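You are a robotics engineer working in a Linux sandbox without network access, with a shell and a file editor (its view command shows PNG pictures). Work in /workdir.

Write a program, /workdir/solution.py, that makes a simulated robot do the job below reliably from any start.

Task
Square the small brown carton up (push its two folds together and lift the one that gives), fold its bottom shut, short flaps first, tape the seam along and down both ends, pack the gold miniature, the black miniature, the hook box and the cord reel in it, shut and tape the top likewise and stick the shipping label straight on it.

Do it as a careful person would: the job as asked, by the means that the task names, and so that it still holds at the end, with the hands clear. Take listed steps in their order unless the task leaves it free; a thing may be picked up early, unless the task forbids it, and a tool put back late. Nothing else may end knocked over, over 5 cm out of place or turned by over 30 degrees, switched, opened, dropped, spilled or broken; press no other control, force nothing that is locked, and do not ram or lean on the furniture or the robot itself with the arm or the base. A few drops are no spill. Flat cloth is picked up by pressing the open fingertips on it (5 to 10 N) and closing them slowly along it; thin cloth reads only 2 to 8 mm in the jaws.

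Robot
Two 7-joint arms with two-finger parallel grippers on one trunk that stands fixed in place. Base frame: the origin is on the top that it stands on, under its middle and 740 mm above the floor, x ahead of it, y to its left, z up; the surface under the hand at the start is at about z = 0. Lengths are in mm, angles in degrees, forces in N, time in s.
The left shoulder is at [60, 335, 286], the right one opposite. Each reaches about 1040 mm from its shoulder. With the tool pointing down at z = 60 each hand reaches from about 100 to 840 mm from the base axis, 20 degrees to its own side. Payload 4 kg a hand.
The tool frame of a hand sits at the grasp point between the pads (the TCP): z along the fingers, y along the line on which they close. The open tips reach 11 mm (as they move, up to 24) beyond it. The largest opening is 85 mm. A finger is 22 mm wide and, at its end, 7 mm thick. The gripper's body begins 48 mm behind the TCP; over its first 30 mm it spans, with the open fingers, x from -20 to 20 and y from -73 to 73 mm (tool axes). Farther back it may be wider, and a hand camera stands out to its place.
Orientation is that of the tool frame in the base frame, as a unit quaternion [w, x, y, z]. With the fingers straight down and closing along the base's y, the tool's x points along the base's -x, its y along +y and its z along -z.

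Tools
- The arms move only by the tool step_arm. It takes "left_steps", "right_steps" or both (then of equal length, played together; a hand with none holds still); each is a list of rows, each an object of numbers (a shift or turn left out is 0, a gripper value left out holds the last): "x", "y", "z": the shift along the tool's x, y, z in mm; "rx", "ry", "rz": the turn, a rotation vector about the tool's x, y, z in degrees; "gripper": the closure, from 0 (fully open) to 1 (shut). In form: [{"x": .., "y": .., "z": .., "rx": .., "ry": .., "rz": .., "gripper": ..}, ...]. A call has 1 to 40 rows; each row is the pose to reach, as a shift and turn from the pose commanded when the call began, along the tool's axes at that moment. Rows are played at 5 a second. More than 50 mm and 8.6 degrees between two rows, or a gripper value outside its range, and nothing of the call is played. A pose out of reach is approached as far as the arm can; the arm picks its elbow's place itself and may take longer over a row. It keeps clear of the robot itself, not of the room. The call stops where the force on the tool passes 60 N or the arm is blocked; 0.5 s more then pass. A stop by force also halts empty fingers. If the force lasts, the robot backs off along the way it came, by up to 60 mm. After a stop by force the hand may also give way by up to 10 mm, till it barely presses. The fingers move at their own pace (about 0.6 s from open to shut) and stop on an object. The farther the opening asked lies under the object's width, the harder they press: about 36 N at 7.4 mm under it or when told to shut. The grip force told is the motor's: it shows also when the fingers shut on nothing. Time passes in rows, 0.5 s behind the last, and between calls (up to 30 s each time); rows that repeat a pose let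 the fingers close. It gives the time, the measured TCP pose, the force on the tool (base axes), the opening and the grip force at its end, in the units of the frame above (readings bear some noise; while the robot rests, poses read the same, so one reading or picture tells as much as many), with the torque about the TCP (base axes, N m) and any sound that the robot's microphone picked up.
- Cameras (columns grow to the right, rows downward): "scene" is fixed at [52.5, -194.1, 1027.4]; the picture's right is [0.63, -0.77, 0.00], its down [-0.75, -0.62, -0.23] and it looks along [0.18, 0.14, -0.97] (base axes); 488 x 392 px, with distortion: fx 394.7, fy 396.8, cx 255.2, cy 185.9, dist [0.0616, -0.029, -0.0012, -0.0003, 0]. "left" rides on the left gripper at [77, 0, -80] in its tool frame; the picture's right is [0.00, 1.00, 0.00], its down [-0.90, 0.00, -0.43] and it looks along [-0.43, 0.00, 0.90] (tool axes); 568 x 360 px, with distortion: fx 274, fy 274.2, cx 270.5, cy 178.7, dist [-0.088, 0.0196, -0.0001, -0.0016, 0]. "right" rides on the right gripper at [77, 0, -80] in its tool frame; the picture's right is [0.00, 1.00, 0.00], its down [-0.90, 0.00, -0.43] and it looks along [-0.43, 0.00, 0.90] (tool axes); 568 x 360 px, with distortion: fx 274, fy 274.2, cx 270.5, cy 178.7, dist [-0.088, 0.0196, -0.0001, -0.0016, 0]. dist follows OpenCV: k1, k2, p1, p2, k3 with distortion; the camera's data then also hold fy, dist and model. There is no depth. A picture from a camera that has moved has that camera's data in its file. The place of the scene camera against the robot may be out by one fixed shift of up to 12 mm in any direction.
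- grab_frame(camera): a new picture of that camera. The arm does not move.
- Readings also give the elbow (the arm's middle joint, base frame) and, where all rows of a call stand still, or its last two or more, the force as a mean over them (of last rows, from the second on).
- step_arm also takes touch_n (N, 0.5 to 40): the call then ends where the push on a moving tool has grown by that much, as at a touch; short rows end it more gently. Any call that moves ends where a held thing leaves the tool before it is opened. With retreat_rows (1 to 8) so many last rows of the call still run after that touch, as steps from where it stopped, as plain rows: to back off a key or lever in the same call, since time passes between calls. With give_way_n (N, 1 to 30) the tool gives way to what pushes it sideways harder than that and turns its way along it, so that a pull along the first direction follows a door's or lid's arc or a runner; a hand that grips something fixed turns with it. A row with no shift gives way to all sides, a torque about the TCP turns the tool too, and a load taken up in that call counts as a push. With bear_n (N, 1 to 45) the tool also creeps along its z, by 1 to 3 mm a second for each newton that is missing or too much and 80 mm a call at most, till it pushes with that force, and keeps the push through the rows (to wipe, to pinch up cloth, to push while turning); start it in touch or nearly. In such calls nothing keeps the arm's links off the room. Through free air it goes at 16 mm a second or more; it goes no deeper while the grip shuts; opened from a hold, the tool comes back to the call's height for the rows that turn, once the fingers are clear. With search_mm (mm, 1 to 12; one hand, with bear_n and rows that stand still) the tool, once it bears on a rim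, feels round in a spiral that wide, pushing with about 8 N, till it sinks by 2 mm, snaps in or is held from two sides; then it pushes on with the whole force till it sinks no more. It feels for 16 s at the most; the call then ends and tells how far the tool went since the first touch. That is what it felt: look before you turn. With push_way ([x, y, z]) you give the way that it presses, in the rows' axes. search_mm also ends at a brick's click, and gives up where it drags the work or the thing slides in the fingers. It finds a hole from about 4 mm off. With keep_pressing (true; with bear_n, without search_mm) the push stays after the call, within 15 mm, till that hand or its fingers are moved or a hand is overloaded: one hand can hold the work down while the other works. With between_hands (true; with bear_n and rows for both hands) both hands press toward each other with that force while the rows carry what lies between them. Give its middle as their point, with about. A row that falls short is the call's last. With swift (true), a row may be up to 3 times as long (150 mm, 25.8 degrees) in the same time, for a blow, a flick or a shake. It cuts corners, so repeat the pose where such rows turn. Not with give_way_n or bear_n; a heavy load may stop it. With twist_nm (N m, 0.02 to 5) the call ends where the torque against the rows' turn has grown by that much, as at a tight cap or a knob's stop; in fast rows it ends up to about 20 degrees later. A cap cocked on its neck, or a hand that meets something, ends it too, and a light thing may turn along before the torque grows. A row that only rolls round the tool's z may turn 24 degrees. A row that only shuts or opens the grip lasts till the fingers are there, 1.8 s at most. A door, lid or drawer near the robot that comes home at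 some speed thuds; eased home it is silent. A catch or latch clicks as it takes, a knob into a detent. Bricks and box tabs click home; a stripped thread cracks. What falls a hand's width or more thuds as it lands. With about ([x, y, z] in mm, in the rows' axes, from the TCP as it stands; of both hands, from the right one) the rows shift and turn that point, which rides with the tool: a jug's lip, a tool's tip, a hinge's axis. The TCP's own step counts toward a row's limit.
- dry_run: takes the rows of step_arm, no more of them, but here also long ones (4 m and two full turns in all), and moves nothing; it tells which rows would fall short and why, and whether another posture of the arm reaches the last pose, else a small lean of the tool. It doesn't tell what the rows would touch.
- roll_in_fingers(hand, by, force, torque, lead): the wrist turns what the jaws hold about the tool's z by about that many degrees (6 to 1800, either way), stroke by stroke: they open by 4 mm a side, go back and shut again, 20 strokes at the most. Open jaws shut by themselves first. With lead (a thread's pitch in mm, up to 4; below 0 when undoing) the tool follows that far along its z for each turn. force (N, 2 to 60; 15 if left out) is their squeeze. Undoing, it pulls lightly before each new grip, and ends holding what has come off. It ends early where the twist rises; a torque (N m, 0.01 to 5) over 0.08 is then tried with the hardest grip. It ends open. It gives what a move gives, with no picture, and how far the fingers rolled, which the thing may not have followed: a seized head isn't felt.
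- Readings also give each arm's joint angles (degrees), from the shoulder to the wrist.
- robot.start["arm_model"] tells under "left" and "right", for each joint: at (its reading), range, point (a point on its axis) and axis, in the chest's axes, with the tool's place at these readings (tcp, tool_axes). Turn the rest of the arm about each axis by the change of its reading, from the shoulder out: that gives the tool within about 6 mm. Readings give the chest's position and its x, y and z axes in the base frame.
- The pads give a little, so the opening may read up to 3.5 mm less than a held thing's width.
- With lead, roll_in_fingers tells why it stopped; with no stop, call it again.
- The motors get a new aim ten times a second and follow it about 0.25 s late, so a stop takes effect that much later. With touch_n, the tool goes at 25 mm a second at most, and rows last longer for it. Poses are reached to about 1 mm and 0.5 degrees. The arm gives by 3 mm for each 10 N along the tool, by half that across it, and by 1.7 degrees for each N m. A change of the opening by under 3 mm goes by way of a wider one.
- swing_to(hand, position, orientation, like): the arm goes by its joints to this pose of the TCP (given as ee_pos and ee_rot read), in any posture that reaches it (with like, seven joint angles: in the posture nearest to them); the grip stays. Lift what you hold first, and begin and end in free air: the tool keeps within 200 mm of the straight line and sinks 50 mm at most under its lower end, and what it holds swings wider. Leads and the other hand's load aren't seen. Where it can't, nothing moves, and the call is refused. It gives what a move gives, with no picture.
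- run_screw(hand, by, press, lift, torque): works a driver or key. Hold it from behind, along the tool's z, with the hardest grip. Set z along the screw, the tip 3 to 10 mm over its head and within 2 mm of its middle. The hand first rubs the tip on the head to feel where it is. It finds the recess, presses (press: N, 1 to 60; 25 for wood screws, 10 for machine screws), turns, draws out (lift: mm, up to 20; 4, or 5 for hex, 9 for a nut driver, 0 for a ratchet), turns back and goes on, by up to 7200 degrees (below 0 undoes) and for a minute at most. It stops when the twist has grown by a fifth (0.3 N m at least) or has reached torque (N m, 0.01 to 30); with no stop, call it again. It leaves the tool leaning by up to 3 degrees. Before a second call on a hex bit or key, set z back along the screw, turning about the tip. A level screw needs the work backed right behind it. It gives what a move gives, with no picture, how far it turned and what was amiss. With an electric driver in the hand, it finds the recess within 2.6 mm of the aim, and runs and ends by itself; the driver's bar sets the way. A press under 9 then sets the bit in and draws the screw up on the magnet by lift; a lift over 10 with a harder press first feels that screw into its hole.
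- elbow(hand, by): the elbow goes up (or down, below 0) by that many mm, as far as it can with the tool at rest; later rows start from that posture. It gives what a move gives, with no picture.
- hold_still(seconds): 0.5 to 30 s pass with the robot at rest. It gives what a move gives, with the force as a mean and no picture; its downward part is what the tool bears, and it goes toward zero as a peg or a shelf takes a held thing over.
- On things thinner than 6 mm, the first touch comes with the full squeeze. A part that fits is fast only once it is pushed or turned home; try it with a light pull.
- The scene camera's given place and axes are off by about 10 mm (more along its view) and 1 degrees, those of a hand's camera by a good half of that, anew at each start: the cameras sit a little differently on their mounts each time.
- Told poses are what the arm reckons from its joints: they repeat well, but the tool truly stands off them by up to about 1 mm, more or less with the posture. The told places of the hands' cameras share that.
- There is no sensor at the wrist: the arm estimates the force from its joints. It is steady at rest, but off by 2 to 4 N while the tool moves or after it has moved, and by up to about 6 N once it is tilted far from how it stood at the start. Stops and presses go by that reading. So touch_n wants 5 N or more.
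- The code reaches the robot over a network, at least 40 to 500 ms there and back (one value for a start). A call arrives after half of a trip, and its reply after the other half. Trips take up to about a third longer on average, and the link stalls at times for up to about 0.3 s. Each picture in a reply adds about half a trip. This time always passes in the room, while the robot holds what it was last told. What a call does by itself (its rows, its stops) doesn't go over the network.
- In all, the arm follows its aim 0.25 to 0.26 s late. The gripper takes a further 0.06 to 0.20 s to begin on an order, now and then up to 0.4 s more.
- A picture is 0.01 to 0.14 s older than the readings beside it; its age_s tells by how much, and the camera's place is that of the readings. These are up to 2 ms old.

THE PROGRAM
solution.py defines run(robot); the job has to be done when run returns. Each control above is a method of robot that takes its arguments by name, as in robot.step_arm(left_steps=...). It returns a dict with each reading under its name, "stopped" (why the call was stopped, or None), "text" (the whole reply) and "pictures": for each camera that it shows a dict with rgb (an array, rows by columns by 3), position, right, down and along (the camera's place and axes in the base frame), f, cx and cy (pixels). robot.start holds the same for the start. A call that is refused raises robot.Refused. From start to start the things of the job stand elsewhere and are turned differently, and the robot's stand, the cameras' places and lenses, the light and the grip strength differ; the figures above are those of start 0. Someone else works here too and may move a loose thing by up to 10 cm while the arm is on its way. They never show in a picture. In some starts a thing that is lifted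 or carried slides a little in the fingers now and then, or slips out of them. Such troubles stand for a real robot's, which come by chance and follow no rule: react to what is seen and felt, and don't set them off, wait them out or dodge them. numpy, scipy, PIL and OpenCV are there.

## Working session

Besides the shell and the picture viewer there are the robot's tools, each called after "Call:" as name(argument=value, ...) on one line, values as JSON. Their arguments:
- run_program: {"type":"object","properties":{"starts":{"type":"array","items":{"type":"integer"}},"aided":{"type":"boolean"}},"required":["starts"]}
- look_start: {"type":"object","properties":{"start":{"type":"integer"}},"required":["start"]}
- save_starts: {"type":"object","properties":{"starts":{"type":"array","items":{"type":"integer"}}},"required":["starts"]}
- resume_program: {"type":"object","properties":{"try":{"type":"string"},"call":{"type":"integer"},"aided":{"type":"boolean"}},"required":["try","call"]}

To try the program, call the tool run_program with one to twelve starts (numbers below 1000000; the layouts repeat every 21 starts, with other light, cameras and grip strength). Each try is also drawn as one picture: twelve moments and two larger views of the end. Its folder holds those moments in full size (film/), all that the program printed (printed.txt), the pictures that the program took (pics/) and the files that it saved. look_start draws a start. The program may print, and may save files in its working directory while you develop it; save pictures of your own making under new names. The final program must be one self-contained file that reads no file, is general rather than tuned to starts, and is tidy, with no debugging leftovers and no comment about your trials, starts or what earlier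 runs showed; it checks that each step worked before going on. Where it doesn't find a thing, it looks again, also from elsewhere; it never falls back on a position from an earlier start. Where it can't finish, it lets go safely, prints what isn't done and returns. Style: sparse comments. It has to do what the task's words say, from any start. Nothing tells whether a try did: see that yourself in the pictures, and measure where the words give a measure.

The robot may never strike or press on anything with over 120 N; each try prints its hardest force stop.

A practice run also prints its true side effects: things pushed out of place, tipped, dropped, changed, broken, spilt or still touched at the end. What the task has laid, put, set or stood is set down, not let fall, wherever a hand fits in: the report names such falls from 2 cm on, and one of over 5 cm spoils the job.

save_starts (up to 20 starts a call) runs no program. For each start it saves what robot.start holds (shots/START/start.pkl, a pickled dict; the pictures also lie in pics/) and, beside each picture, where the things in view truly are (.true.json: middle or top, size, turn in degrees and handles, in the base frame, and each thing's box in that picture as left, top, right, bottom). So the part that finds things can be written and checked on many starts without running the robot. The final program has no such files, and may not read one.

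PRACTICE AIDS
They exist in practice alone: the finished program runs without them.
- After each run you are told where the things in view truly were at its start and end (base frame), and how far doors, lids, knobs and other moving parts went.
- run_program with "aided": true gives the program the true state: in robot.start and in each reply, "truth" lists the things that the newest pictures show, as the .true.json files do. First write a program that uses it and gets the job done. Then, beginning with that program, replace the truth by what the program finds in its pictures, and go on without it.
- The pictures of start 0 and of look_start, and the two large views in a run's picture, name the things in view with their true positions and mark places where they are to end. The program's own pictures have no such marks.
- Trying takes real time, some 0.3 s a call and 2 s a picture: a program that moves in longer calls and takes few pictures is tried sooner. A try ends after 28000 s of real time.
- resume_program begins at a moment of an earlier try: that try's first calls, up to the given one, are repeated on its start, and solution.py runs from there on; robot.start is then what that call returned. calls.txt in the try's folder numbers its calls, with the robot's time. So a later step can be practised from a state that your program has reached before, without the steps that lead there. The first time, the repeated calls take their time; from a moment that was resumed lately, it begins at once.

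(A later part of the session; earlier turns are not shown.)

View /workdir/m0.png

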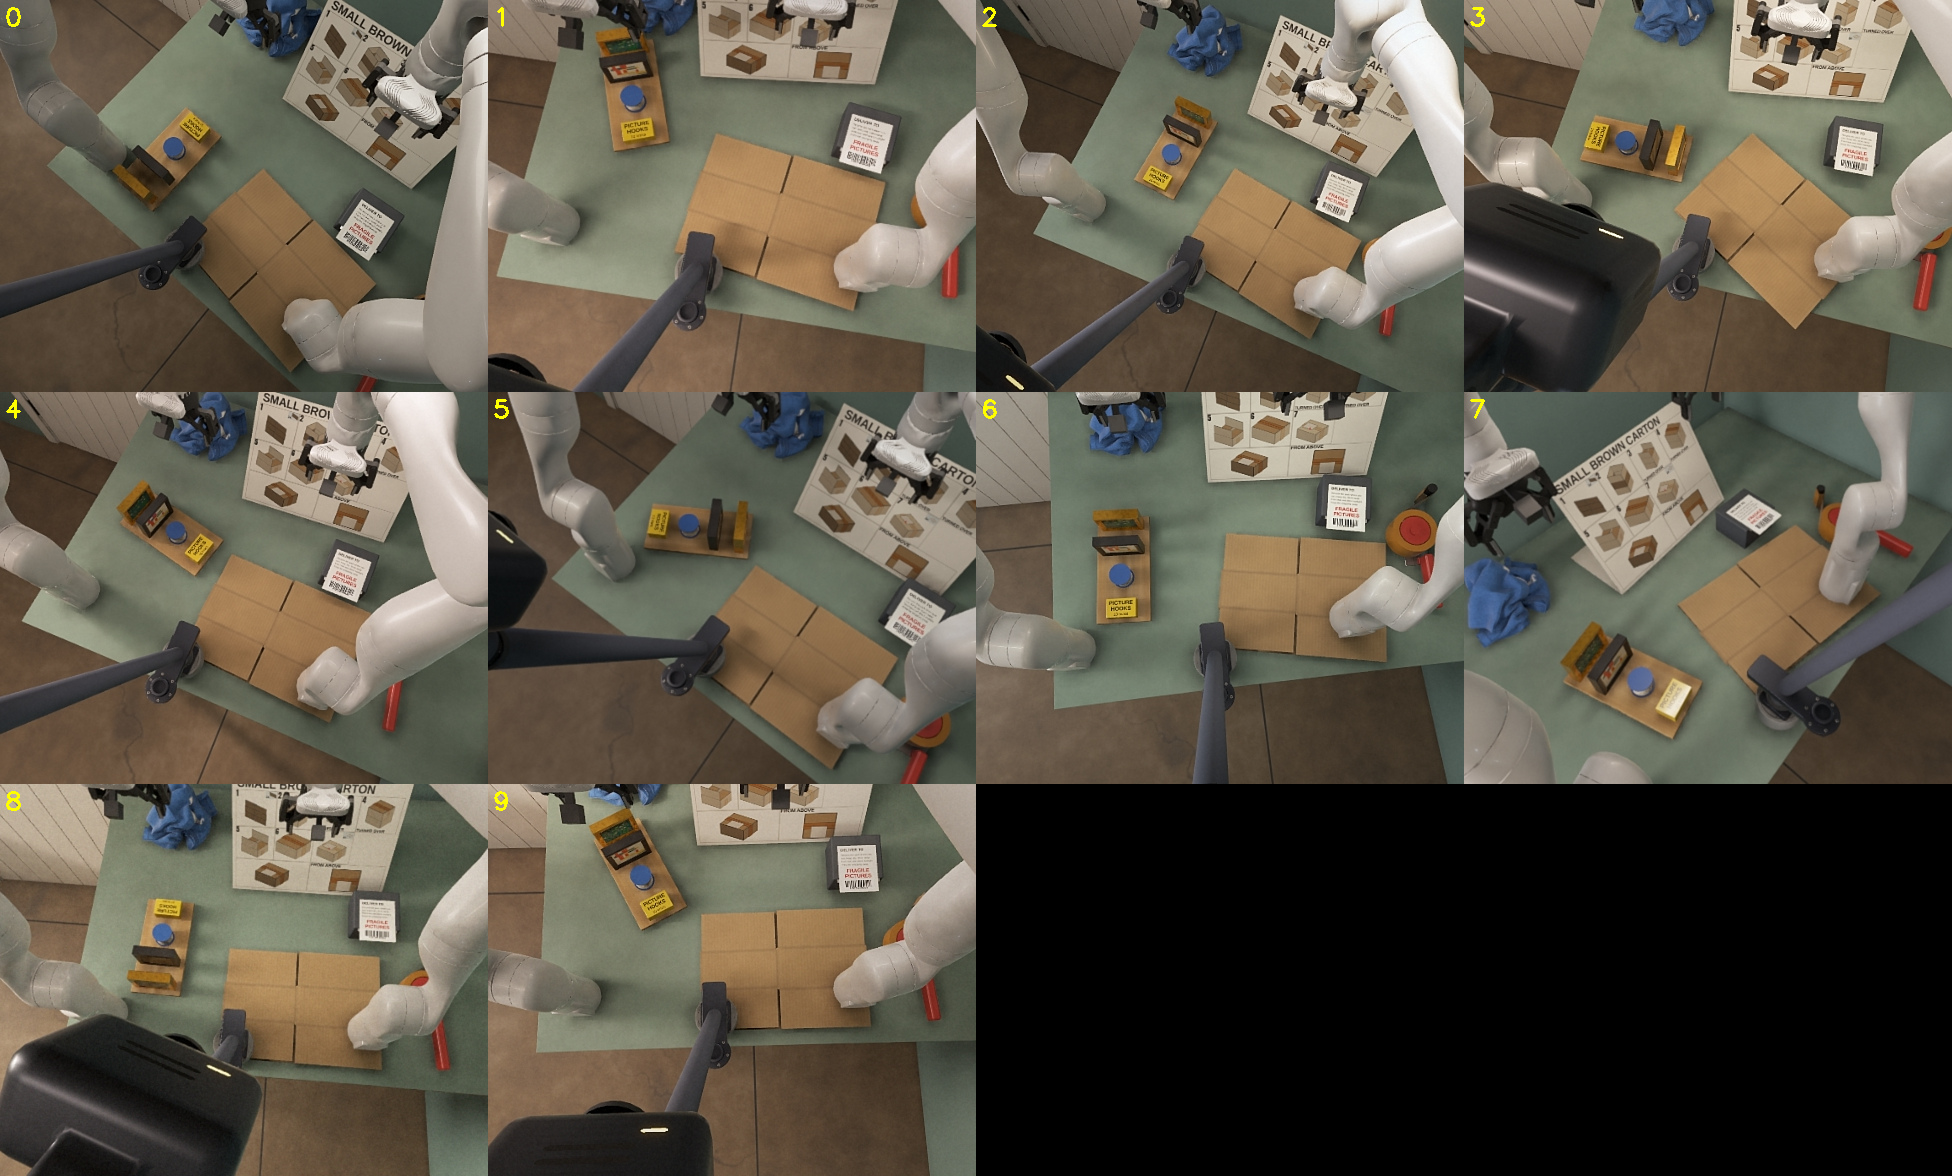

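View /workdir/m1.png

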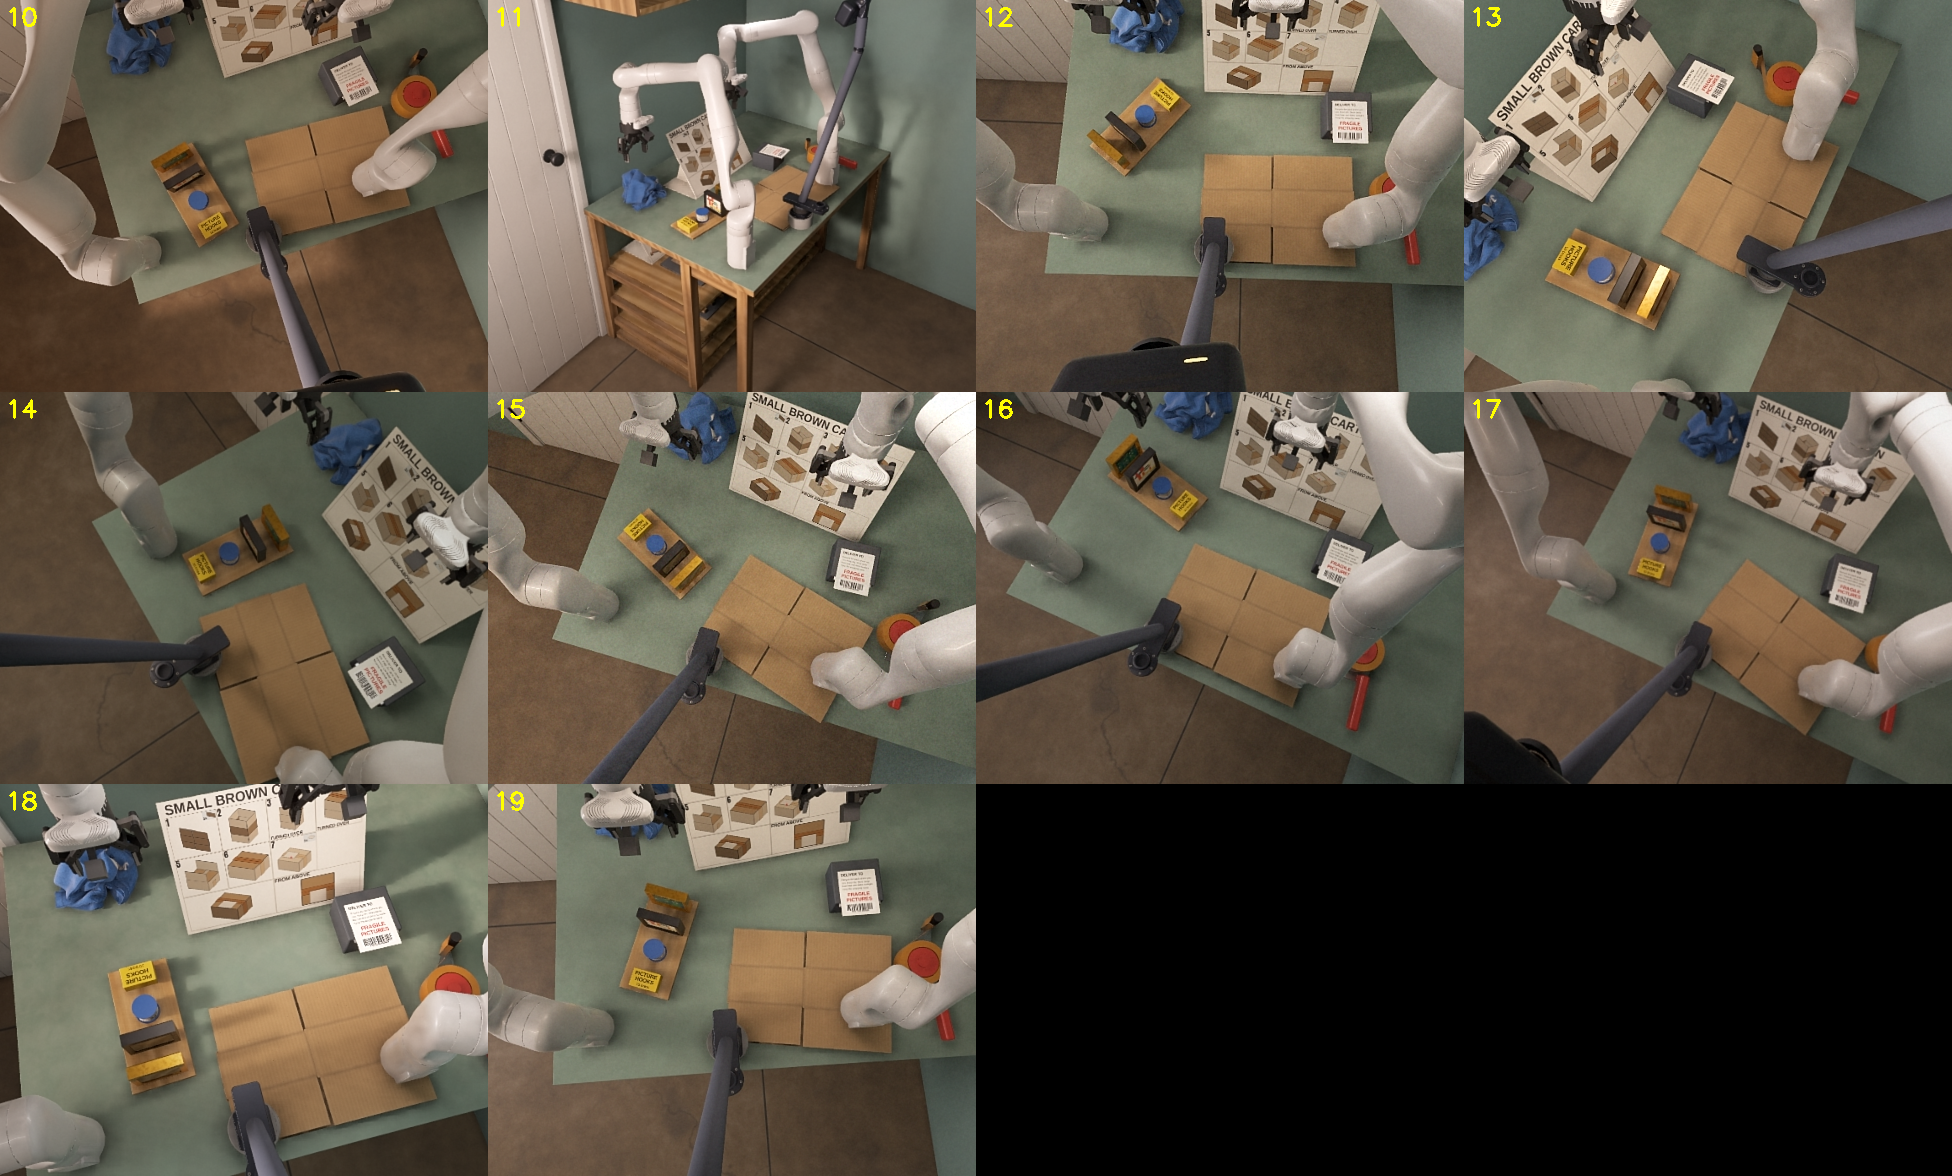

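View /workdir/a.png

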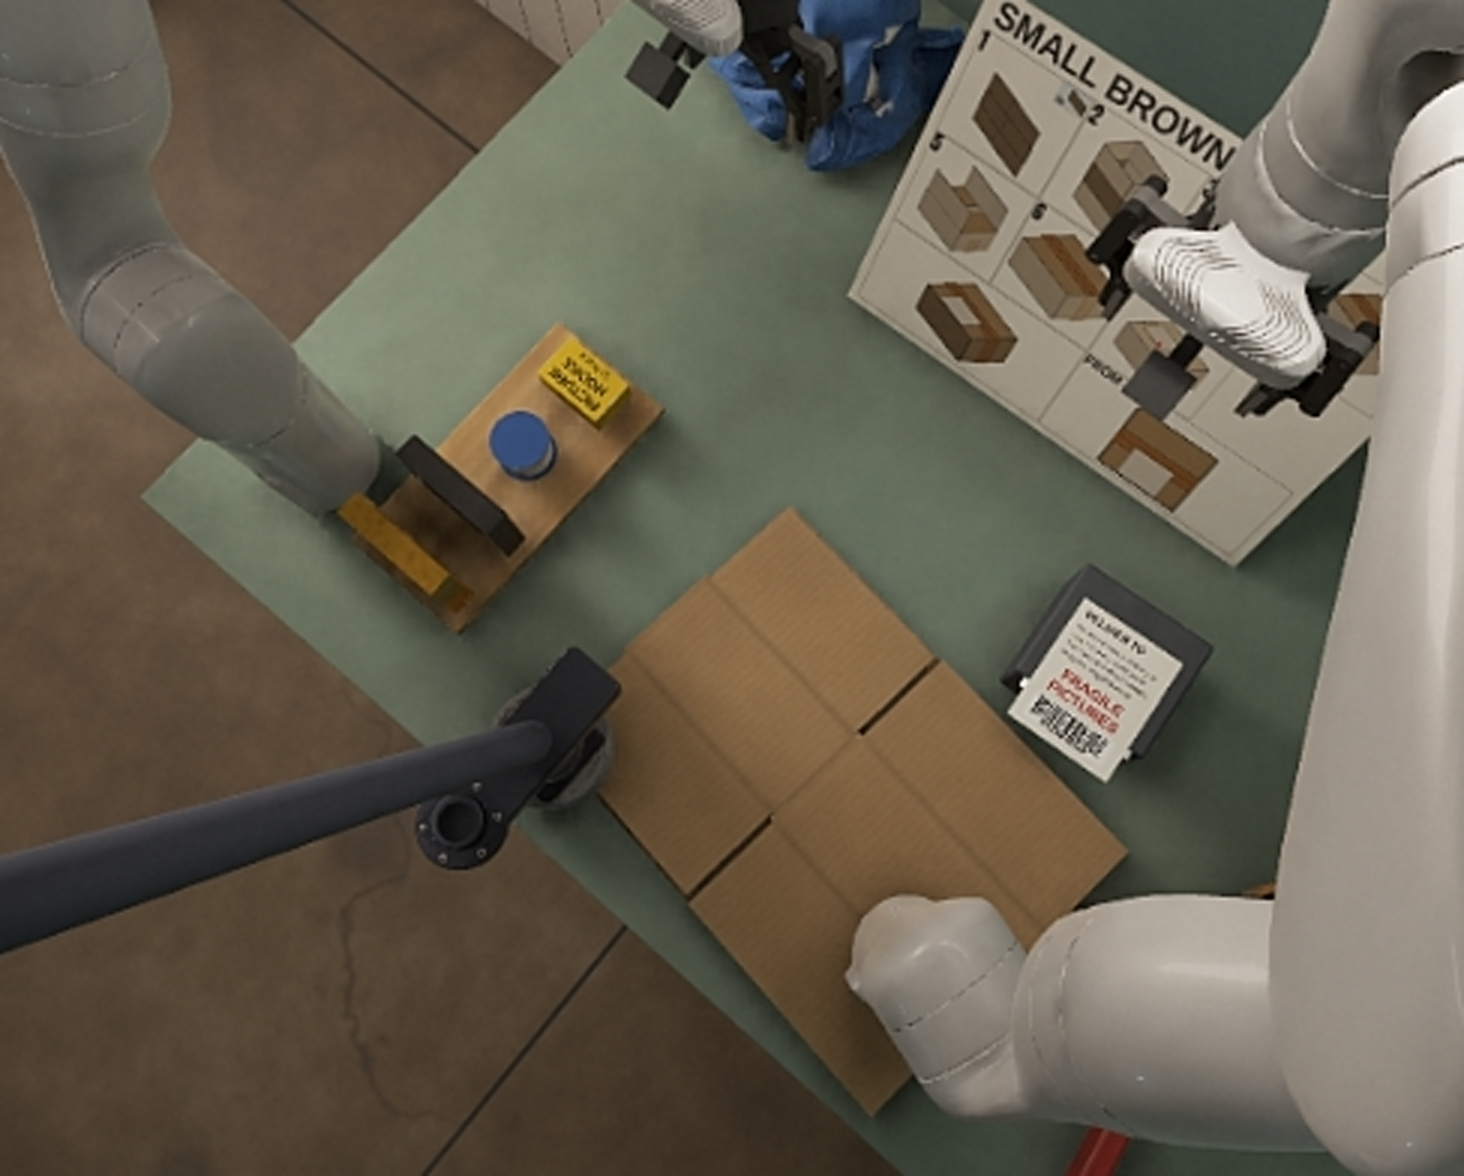

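```bash
mkdir -p /workdir/dev; cd /workdir; cat > dev/lib0.py <<'EOF'
import numpy as np, cv2, json
from scipy.spatial.transform import Rotation as Rot

def unit(v):
    v = np.asarray(v, float); return v / np.linalg.norm(v)
def qmat(q): return Rot.from_quat([q[1], q[2], q[3], q[0]]).as_matrix()
def mquat(R):
    x, y, z, w = Rot.from_matrix(R).as_quat(); return [float(w), float(x), float(y), float(z)]
def rot(axis, deg): return Rot.from_rotvec(unit(axis) * np.radians(deg)).as_matrix()
def frame(z, x):
    z = unit(z); x = np.asarray(x, float); x = unit(x - z * (x @ z))
    return np.column_stack([x, np.cross(z, x), z])
DOWN = np.diag([-1., 1, -1])
def camlook(target, dist, R):
    along = R @ np.array([-0.43, 0, 0.903])
    return np.asarray(target, float) - along * dist - R @ np.array([77, 0, -80.])

class Bot:
    def __init__(s, robot):
        s.r = robot; s.last = robot.start; s.cmd = {}
        for h in ('left', 'right'): s.sync(h)
    def pose(s, h): return np.array(s.last[h + '_ee_pos'], float), qmat(s.last[h + '_ee_rot'])
    def sync(s, h): s.cmd[h] = s.pose(h)
    def swing(s, h, p, R, like=None):
        kw = {} if like is None else {'like': like}
        try:
            s.last = s.r.swing_to(hand=h, position=[float(v) for v in p], orientation=mquat(R), **kw)
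        except s.r.Refused as e:
            print('refused', e); return False
        s.sync(h); print('swing', h, np.round(p), s.last[h + '_joint angles'], s.last['stopped'], s.last['time']); return True
    def snap(s, cam):
        r = s.r.grab_frame(camera=cam); return r
EOF
cat dev/lib0.py > solution.py; cat >> solution.py <<'EOF'

def run(robot):
    b = Bot(robot)
    def view(h, t, d, R):
        if b.swing(h, camlook(t, d, R), R):
            r = b.snap(h)
            return r
    r = view('right', (200, -533, 30), 400, rot([0,0,1], -60) @ DOWN)
    print(r['text']); print(json.dumps(r.get('truth')))
    print(r.keys())
    view('right', (250, -533, 30), 250, rot([0,0,1], -90) @ rot([0,1,0], 25) @ DOWN)
    view('right', (320, -533, 30), 190, rot([0,0,1], -90) @ rot([0,1,0], 25) @ DOWN)
    view('right', (300, -533, 30), 260, rot([0,0,1], -180) @ rot([0,1,0], -15) @ DOWN)
    view('right', (340, -346, 75), 230, rot([0,0,1], 0) @ rot([0,1,0], 10) @ DOWN)
    view('right', (520, -166, 133), 290, rot([0,1,0], -25) @ DOWN)
    view('right', (520, -60, 133), 200, rot([0,1,0], -25) @ DOWN)
    view('right', (520, -260, 133), 200, rot([0,1,0], -25) @ DOWN)
    view('left', (260, 200, 30), 260, rot([0,0,1], -90) @ DOWN)
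    view('left', (160, -100, 0), 300, rot([0,0,1], -120) @ DOWN)
    b.snap('scene')
EOF
```

```text
(no output)
```

Call:
run_program(starts=[8], aided=true)

```text
start 8: the program ran to its end; ended at 44 s after 21 calls; force stops 0; side effects: pressed on wallx- with the arm or base; picture: runs/002_start8/film.png
truly, at the start (base frame, mm): gold miniature middle [143.0, 219.0, 51.0], turned 89.0 degrees; small brown carton inside top [70.0, -71.0, 99.0], turned -90.0 degrees; black miniature middle [208.0, 217.0, 51.0], turned 89.0 degrees; hook box middle [356.0, 213.0, 24.0], turned 89.0 degrees; cord reel middle [277.0, 215.0, 30.0], turned 89.0 degrees; shipping label middle [339.0, -346.0, 75.0], turned -90.0 degrees; carton leaflet middle [540.0, -166.0, 133.0], turned -90.0 degrees; label feeder middle [365.0, -346.0, 38.0], turned -90.0 degrees; small brown carton front top flap middle [214.0, -71.0, 2.0], turned to 0.0 degrees (shut 90.0, open 0.0); small brown carton left top flap middle [210.0, -56.0, 9.0], turned to 0.0 degrees (shut 90.0, open 0.0); small brown carton back top flap middle [214.0, -261.0, 12.0], turned to 0.0 degrees (shut 90.0, open 0.0); order board middle [253.0, 216.0, 6.0], turned 89.0 degrees; blue team shirt middle [654.0, 221.0, 31.0], its own corners (two of the hem, then the upper outer ends) [[686.0, 232.0, 9.0], [660.0, 239.0, 1.0], [596.0, 307.0, 1.0], [681.0, 121.0, 2.0]], the middle of its top edge [610.0, 204.0, 2.0], 21% lying open; small brown carton left wall middle [115.0, -56.0, 9.0], turned to 2.0 degrees (shut 90.0, open 0.0); small brown carton back wall middle [115.0, -261.0, 12.0], turned to 178.0 degrees (shut 90.0, open 0.0)
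truly, at the end (base frame, mm): small brown carton middle [115.0, -71.0, 2.0], turned -90.0 degrees; gold miniature middle [143.0, 219.0, 51.0], turned 89.0 degrees; small brown carton inside top [70.0, -71.0, 99.0], turned -90.0 degrees; black miniature middle [208.0, 217.0, 51.0], turned 89.0 degrees; hook box middle [356.0, 213.0, 24.0], turned 89.0 degrees; cord reel middle [277.0, 215.0, 30.0], turned 89.0 degrees; shipping label middle [339.0, -346.0, 75.0], turned -90.0 degrees; carton leaflet middle [540.0, -166.0, 133.0], turned -90.0 degrees; small brown carton left top flap middle [210.0, -56.0, 9.0], turned to 0.0 degrees (shut 90.0, open 0.0); small brown carton front top flap middle [214.0, -71.0, 2.0], turned to 0.0 degrees (shut 90.0, open 0.0); small brown carton left wall middle [115.0, -56.0, 9.0], turned to 2.0 degrees (shut 90.0, open 0.0); label feeder middle [365.0, -346.0, 38.0], turned -90.0 degrees; small brown carton left bottom flap middle [20.0, -56.0, 9.0], turned to 0.0 degrees (shut 90.0, open 0.0); small brown carton front bottom flap middle [16.0, -71.0, 2.0], turned to 0.0 degrees (shut 90.0, open 0.0); small brown carton back top flap middle [214.0, -261.0, 12.0], turned to 0.0 degrees (shut 90.0, open 0.0); small brown carton back wall middle [115.0, -261.0, 12.0], turned to 178.0 degrees (shut 90.0, open 0.0)
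truly, parts that move: small brown carton front top flap turns from 90 (shut) to 0 (open) degrees: 0 at the start, 0 to 0 on the way, 0 at the end; small brown carton left top flap turns from 90 (shut) to 0 (open) degrees: 0 at the start, 0 to 0 on the way, 0 at the end; small brown carton back top flap turns from 90 (shut) to 0 (open) degrees: 0 at the start, 0 to 0 on the way, 0 at the end; small brown carton left wall turns from 90 (shut) to 0 (open) degrees: 2 at the start, 2 to 2 on the way, 2 at the end; small brown carton back wall turns from 90 (shut) to 0 (open) degrees: 178 at the start, 178 to 178 on the way, 178 at the end; small brown carton back bottom flap turns from 90 (shut) to 0 (open) degrees: 0 at the start, 0 to 0 on the way, 0 at the end; small brown carton right top flap turns from 90 (shut) to 0 (open) degrees: -0 at the start, -0 to -0 on the way, -0 at the end; small brown carton right wall turns from 90 (shut) to 0 (open) degrees: 2 at the start, 2 to 2 on the way, 2 at the end
 "centre": [339.0, -346.0, 75.0], "size": [91.0, 114.0, 0.0], "yaw": -90.0, "tilt": 0, "foot_top_z": [75.0, 76.0]}, {"name": "red tape gun", "centre": [130.0, -481.0, 29.0], "size": [307.0, 125.0, 58.0], "yaw": 5.0, "tilt": 0, "foot_top_z": [0.0, 58.0], "handles": [[38.0, -506.0, 29.0]]}, {"name": "small brown carton back wall", "centre": [115.0, -261.0, 12.0], "moves": "turns", "axis": [-1.0, 0.0, 0.0], "pivot": [115.0, -371.0, 10.0], "now": 178.0, "shut_open": [90.0, 0.0]}, {"name": "small brown carton back top flap", "centre": [214.0, -261.0, 12.0], "handles": [[254.0, -261.0, 12.0]], "moves": "turns", "axis": [0.0, 1.0, 0.0], "pivot": [166.0, -261.0, 12.0], "now": 0.0, "shut_open": [90.0, 0.0]}, {"name": "label feeder", "centre": [365.0, -346.0, 38.0], "size": [120.0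, 118.0, 75.0], "yaw": -90.0, "tilt": 0, "foot_top_z": [0.0, 75.0]}, {"name": "small brown carton back bottom flap", "centre": [16.0, -261.0, 12.0], "handles": [[-23.0, -297.0, 12.0]], "moves": "turns", "axis": [0.0, -1.0, 0.0], "pivot": [64.0, -261.0, 12.0], "now": 0.0, "shut_open": [90.0, 0.0]}, {"name": "order board", "centre": [253.0, 216.0, 6.0], "size": [130.0, 270.0, 11.0], "yaw": 89.0, "tilt": 0, "foot_top_z": [0.0, 11.0]}, {"name": "blue team shirt", "centre": [654.0, 221.0, 31.0], "corners": [[561.0, 172.0, 1.0], [752.0, 144.0, 18.0], [742.0, 242.0, 74.0], [583.0, 325.0, 2.0]], "top_z": 101.0, "own_corners": [[686.0, 232.0, 9.0], [660.0, 239.0, 1.0], [596.0, 307.0, 1.0], [681.0, 121.0, 2.0]], "lies_open": 0.21, "neck": [610.0, 204.0, 2.0]}]
dict_keys(['stopped', 'text', 'taken', 'truth', 'pictures'])
swing right [ 250. -567.  175.] [68.9, -62.2, 88.3, 108.2, 38.0, 85.5, 96.7] None 7.2
swing right [ 320. -567.  115.] [75.5, -65.6, 93.9, 106.0, 40.8, 81.3, 95.5] stopped (right hand): the arm was blocked (upper arm on something outside); the commanded pose is now the measured one 9.4
swing right [ 374. -533.  170.] [-1.4, 30.5, 38.3, 101.1, -9.9, 66.6, 42.8] None 14.5
swing right [ 341. -346.  205.] [116.9, -38.9, 90.2, 117.2, 35.2, 76.3, 137.6] None 20.6
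swing right [ 400. -166.  278.] [111.2, -8.4, 67.3, 121.1, 33.6, 48.0, 117.4] None 22.9
swing right [469. -60. 220.] [72.4, 20.6, 37.4, 108.4, 5.6, 35.3, 137.0] None 25.5
swing right [ 469. -260.  220.] [126.6, -36.6, 84.0, 125.6, 67.8, 56.7, 102.6] None 29.4
swing left [260. 235. 185.] [-93.6, -54.7, -59.1, 132.5, -44.6, 85.3, -35.6] None 40.0
swing left [186. -55. 191.] [-71.5, -30.2, -122.0, 103.1, -28.6, 62.9, -100.4] None 44.0
```

```bash
cd /workdir; ls runs/002_start8 runs/002_start8/*/; cat runs/002_start8/calls.txt; head -c 2500 runs/002_start8/printed.txt
```

```text
runs/002_start8:
calls.txt
film
film.png
pics
printed.txt
solution.py

runs/002_start8/film/:
00_0s.png
01_7s.png
02_7s.png
03_15s.png
04_21s.png
05_21s.png
06_29s.png
07_29s.png
08_40s.png
09_44s.png
10_44s.png
11_44s.png

runs/002_start8/pics/:
000_left.json
000_left.png
000_right.json
000_right.png
000_scene.json
000_scene.png
002_right.json
002_right.png
005_right.json
005_right.png
007_right.json
007_right.png
010_right.json
010_right.png
013_right.json
013_right.png
015_right.json
015_right.png
017_right.json
017_right.png
020_right.json
020_right.png
023_left.json
023_left.png
025_left.json
025_left.png
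026_scene.json
026_scene.png
1 3.8 s swing_to
2 3.8 s grab_frame
3 7.2 s swing_to
4 7.3 s grab_frame
5 9.4 s swing_to
6 9.5 s grab_frame
7 14.5 s swing_to
8 14.6 s grab_frame
9 20.6 s swing_to
10 20.7 s grab_frame
11 22.9 s swing_to
12 22.9 s grab_frame
13 25.5 s swing_to
14 25.6 s grab_frame
15 29.4 s swing_to
16 29.5 s grab_frame
17 40.0 s swing_to
18 40.0 s grab_frame
19 44.0 s swing_to
20 44.1 s grab_frame
21 44.2 s grab_frame
swing right [ 152. -451.  311.] [9.4, -31.1, 30.4, 123.0, 15.2, 84.8, 136.0] None 3.8
taken
[{"name": "gold miniature", "centre": [143.0, 219.0, 51.0], "size": [105.0, 24.0, 80.0], "yaw": 89.0, "tilt": 0, "foot_top_z": [11.0, 91.0]}, {"name": "small brown carton inside", "top": [70.0, -71.0, 99.0], "size": [208.0, 178.0], "yaw": -90.0}, {"name": "black miniature", "centre": [208.0, 217.0, 51.0], "size": [105.0, 24.0, 80.0], "yaw": 89.0, "tilt": 0, "foot_top_z": [11.0, 91.0]}, {"name": "hook box", "centre": [356.0, 213.0, 24.0], "size": [70.0, 45.0, 26.0], "yaw": 89.0, "tilt": 0, "foot_top_z": [11.0, 37.0]}, {"name": "cord reel", "centre": [277.0, 215.0, 30.0], "size": [52.0, 52.0, 37.0], "yaw": 89.0, "tilt": 0, "foot_top_z": [11.0, 48.0]}, {"name": "shipping label", "centre": [339.0, -346.0, 75.0], "size": [91.0, 114.0, 0.0], "yaw": -90.0, "tilt": 0, "foot_top_z": [75.0, 76.0]}, {"name": "red tape gun", "centre": [130.0, -481.0, 29.0], "size": [307.0, 125.0, 58.0], "yaw": 5.0, "tilt": 0, "foot_top_z": [0.0, 58.0], "handles": [[38.0, -506.0, 29.0]]}, {"name": "small brown carton back wall", "centre": [115.0, -261.0, 12.0], "moves": "turns", "axis": [-1.0, 0.0, 0.0], "pivot": [115.0, -371.0, 10.0], "now": 178.0, "shut_open": [90.0, 0.0]}, {"name": "small brown carton back top flap", "centre": [214.0, -261.0, 12.0], "handles": [[254.0, -261.0, 12.0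]], "moves": "turns", "axis": [0.0, 1.0, 0.0], "pivot": [166.0, -261.0, 12.0], "now": 0.0, "shut_open": [90.0, 0.0]}, {"name": "label feeder", "centre": [365.0, -346.0, 38.0], "size": [120.0, 118.0, 75.0], "yaw": -90.0, "tilt": 0, "foot_top_z": [0.0, 75.0]}, {"name": "small brown carton back bottom flap", "centre": [16.0, -261.0, 12.0], "handles": [[-23.0, -297.0, 12.0]], "moves": "turns", "axis": [0.0, -1.0, 0.0], "pivot": [64.0, -261.0, 12.0], "now": 0.0, "shut_open": [90.0, 0.0]}, {"name": "order board", "centre": [253.0, 216.0, 6.0], "size": [130.0, 270.0, 11.0], "yaw": 89.0, "tilt": 0, "foot_top_z": [0.0, 11.0]}, {"name": "blue team shirt", "centre": [654.0, 221.0, 31.0], "corners": [[561.0, 172.0, 1.0], [752.0, 144.0, 18.0], [742.0, 242.0, 74.0], [583.0, 325.0, 2.0]], "top_z": 101.0, "own_corners": [[686.0, 232.0, 9.0], [660.0, 239.0, 1.0], [596.0, 307.0, 1.0], [681.0, 121.0, 2.0]], "lies_open": 0.21, "neck": [610.0, 204.0, 2.0]}]
dict_keys(['stopped', 'text', 'taken', 'truth', 'pictures'])
swing right [ 250. -567.  175.] [68.9, -62.2, 88.3, 108.2, 38.0, 85.5, 96.7] None 7.2
swing right [ 320. -567.  115.] [75
```

View /workdir/runs/002_start8/film.png

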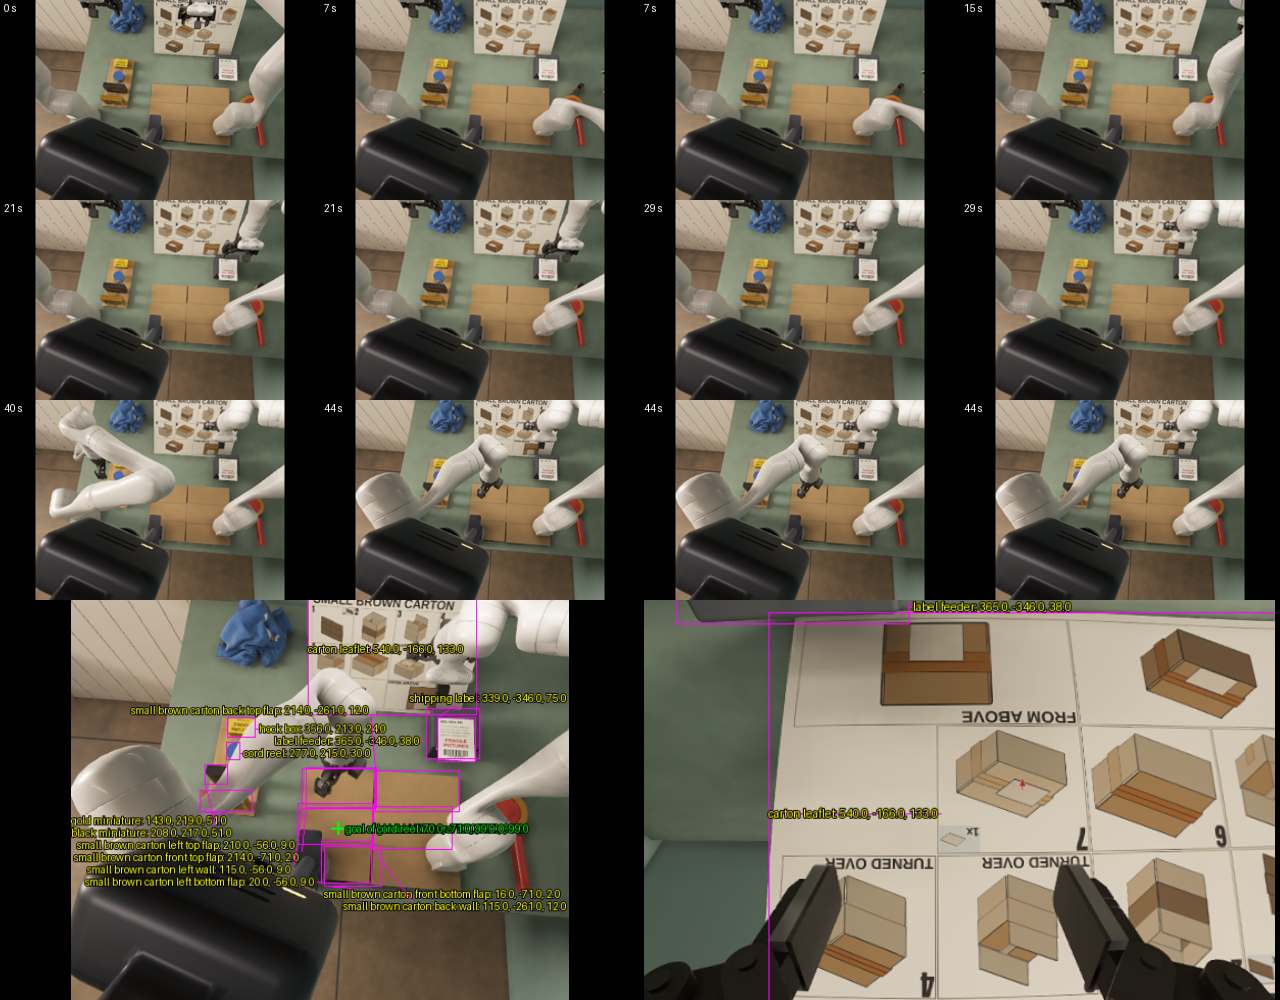

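```bash
cd /workdir; cat > dev/mont.py <<'EOF'
import sys, cv2, numpy as np, glob, os
# usage: mont.py out cols scale [flip] files...
out, cols, sc = sys.argv[1], int(sys.argv[2]), float(sys.argv[3])
fs = sys.argv[4:]; flip = fs[0] == 'flip'
if flip: fs = fs[1:]
ims = []
for f in fs:
    im = cv2.imread(f)
    if flip and 'scene' not in f: im = im[::-1, ::-1]
    im = cv2.resize(im, None, fx=sc, fy=sc, interpolation=cv2.INTER_CUBIC if sc > 1 else cv2.INTER_AREA)
    cv2.putText(im, os.path.basename(f)[:-4], (4, 16), 0, 0.5, (0, 255, 255), 1)
    ims.append(im)
H = max(i.shape[0] for i in ims); W = max(i.shape[1] for i in ims)
rows = -(-len(ims) // cols)
M = np.zeros((H * rows, W * cols, 3), np.uint8)
for k, im in enumerate(ims):
    r, c = divmod(k, cols); M[r * H:r * H + im.shape[0], c * W:c * W + im.shape[1]] = im
cv2.imwrite(out, M)
EOF
P=runs/002_start8/pics; python3 dev/mont.py a.png 2 1.7 flip $P/002_right.png $P/005_right.png $P/007_right.png $P/010_right.png; python3 dev/mont.py b.png 2 1.7 flip $P/013_right.png $P/015_right.png $P/017_right.png $P/020_right.png;  python3 dev/mont.py c.png 2 1.5 flip $P/023_left.png $P/025_left.png
```

```text
(no output)
```

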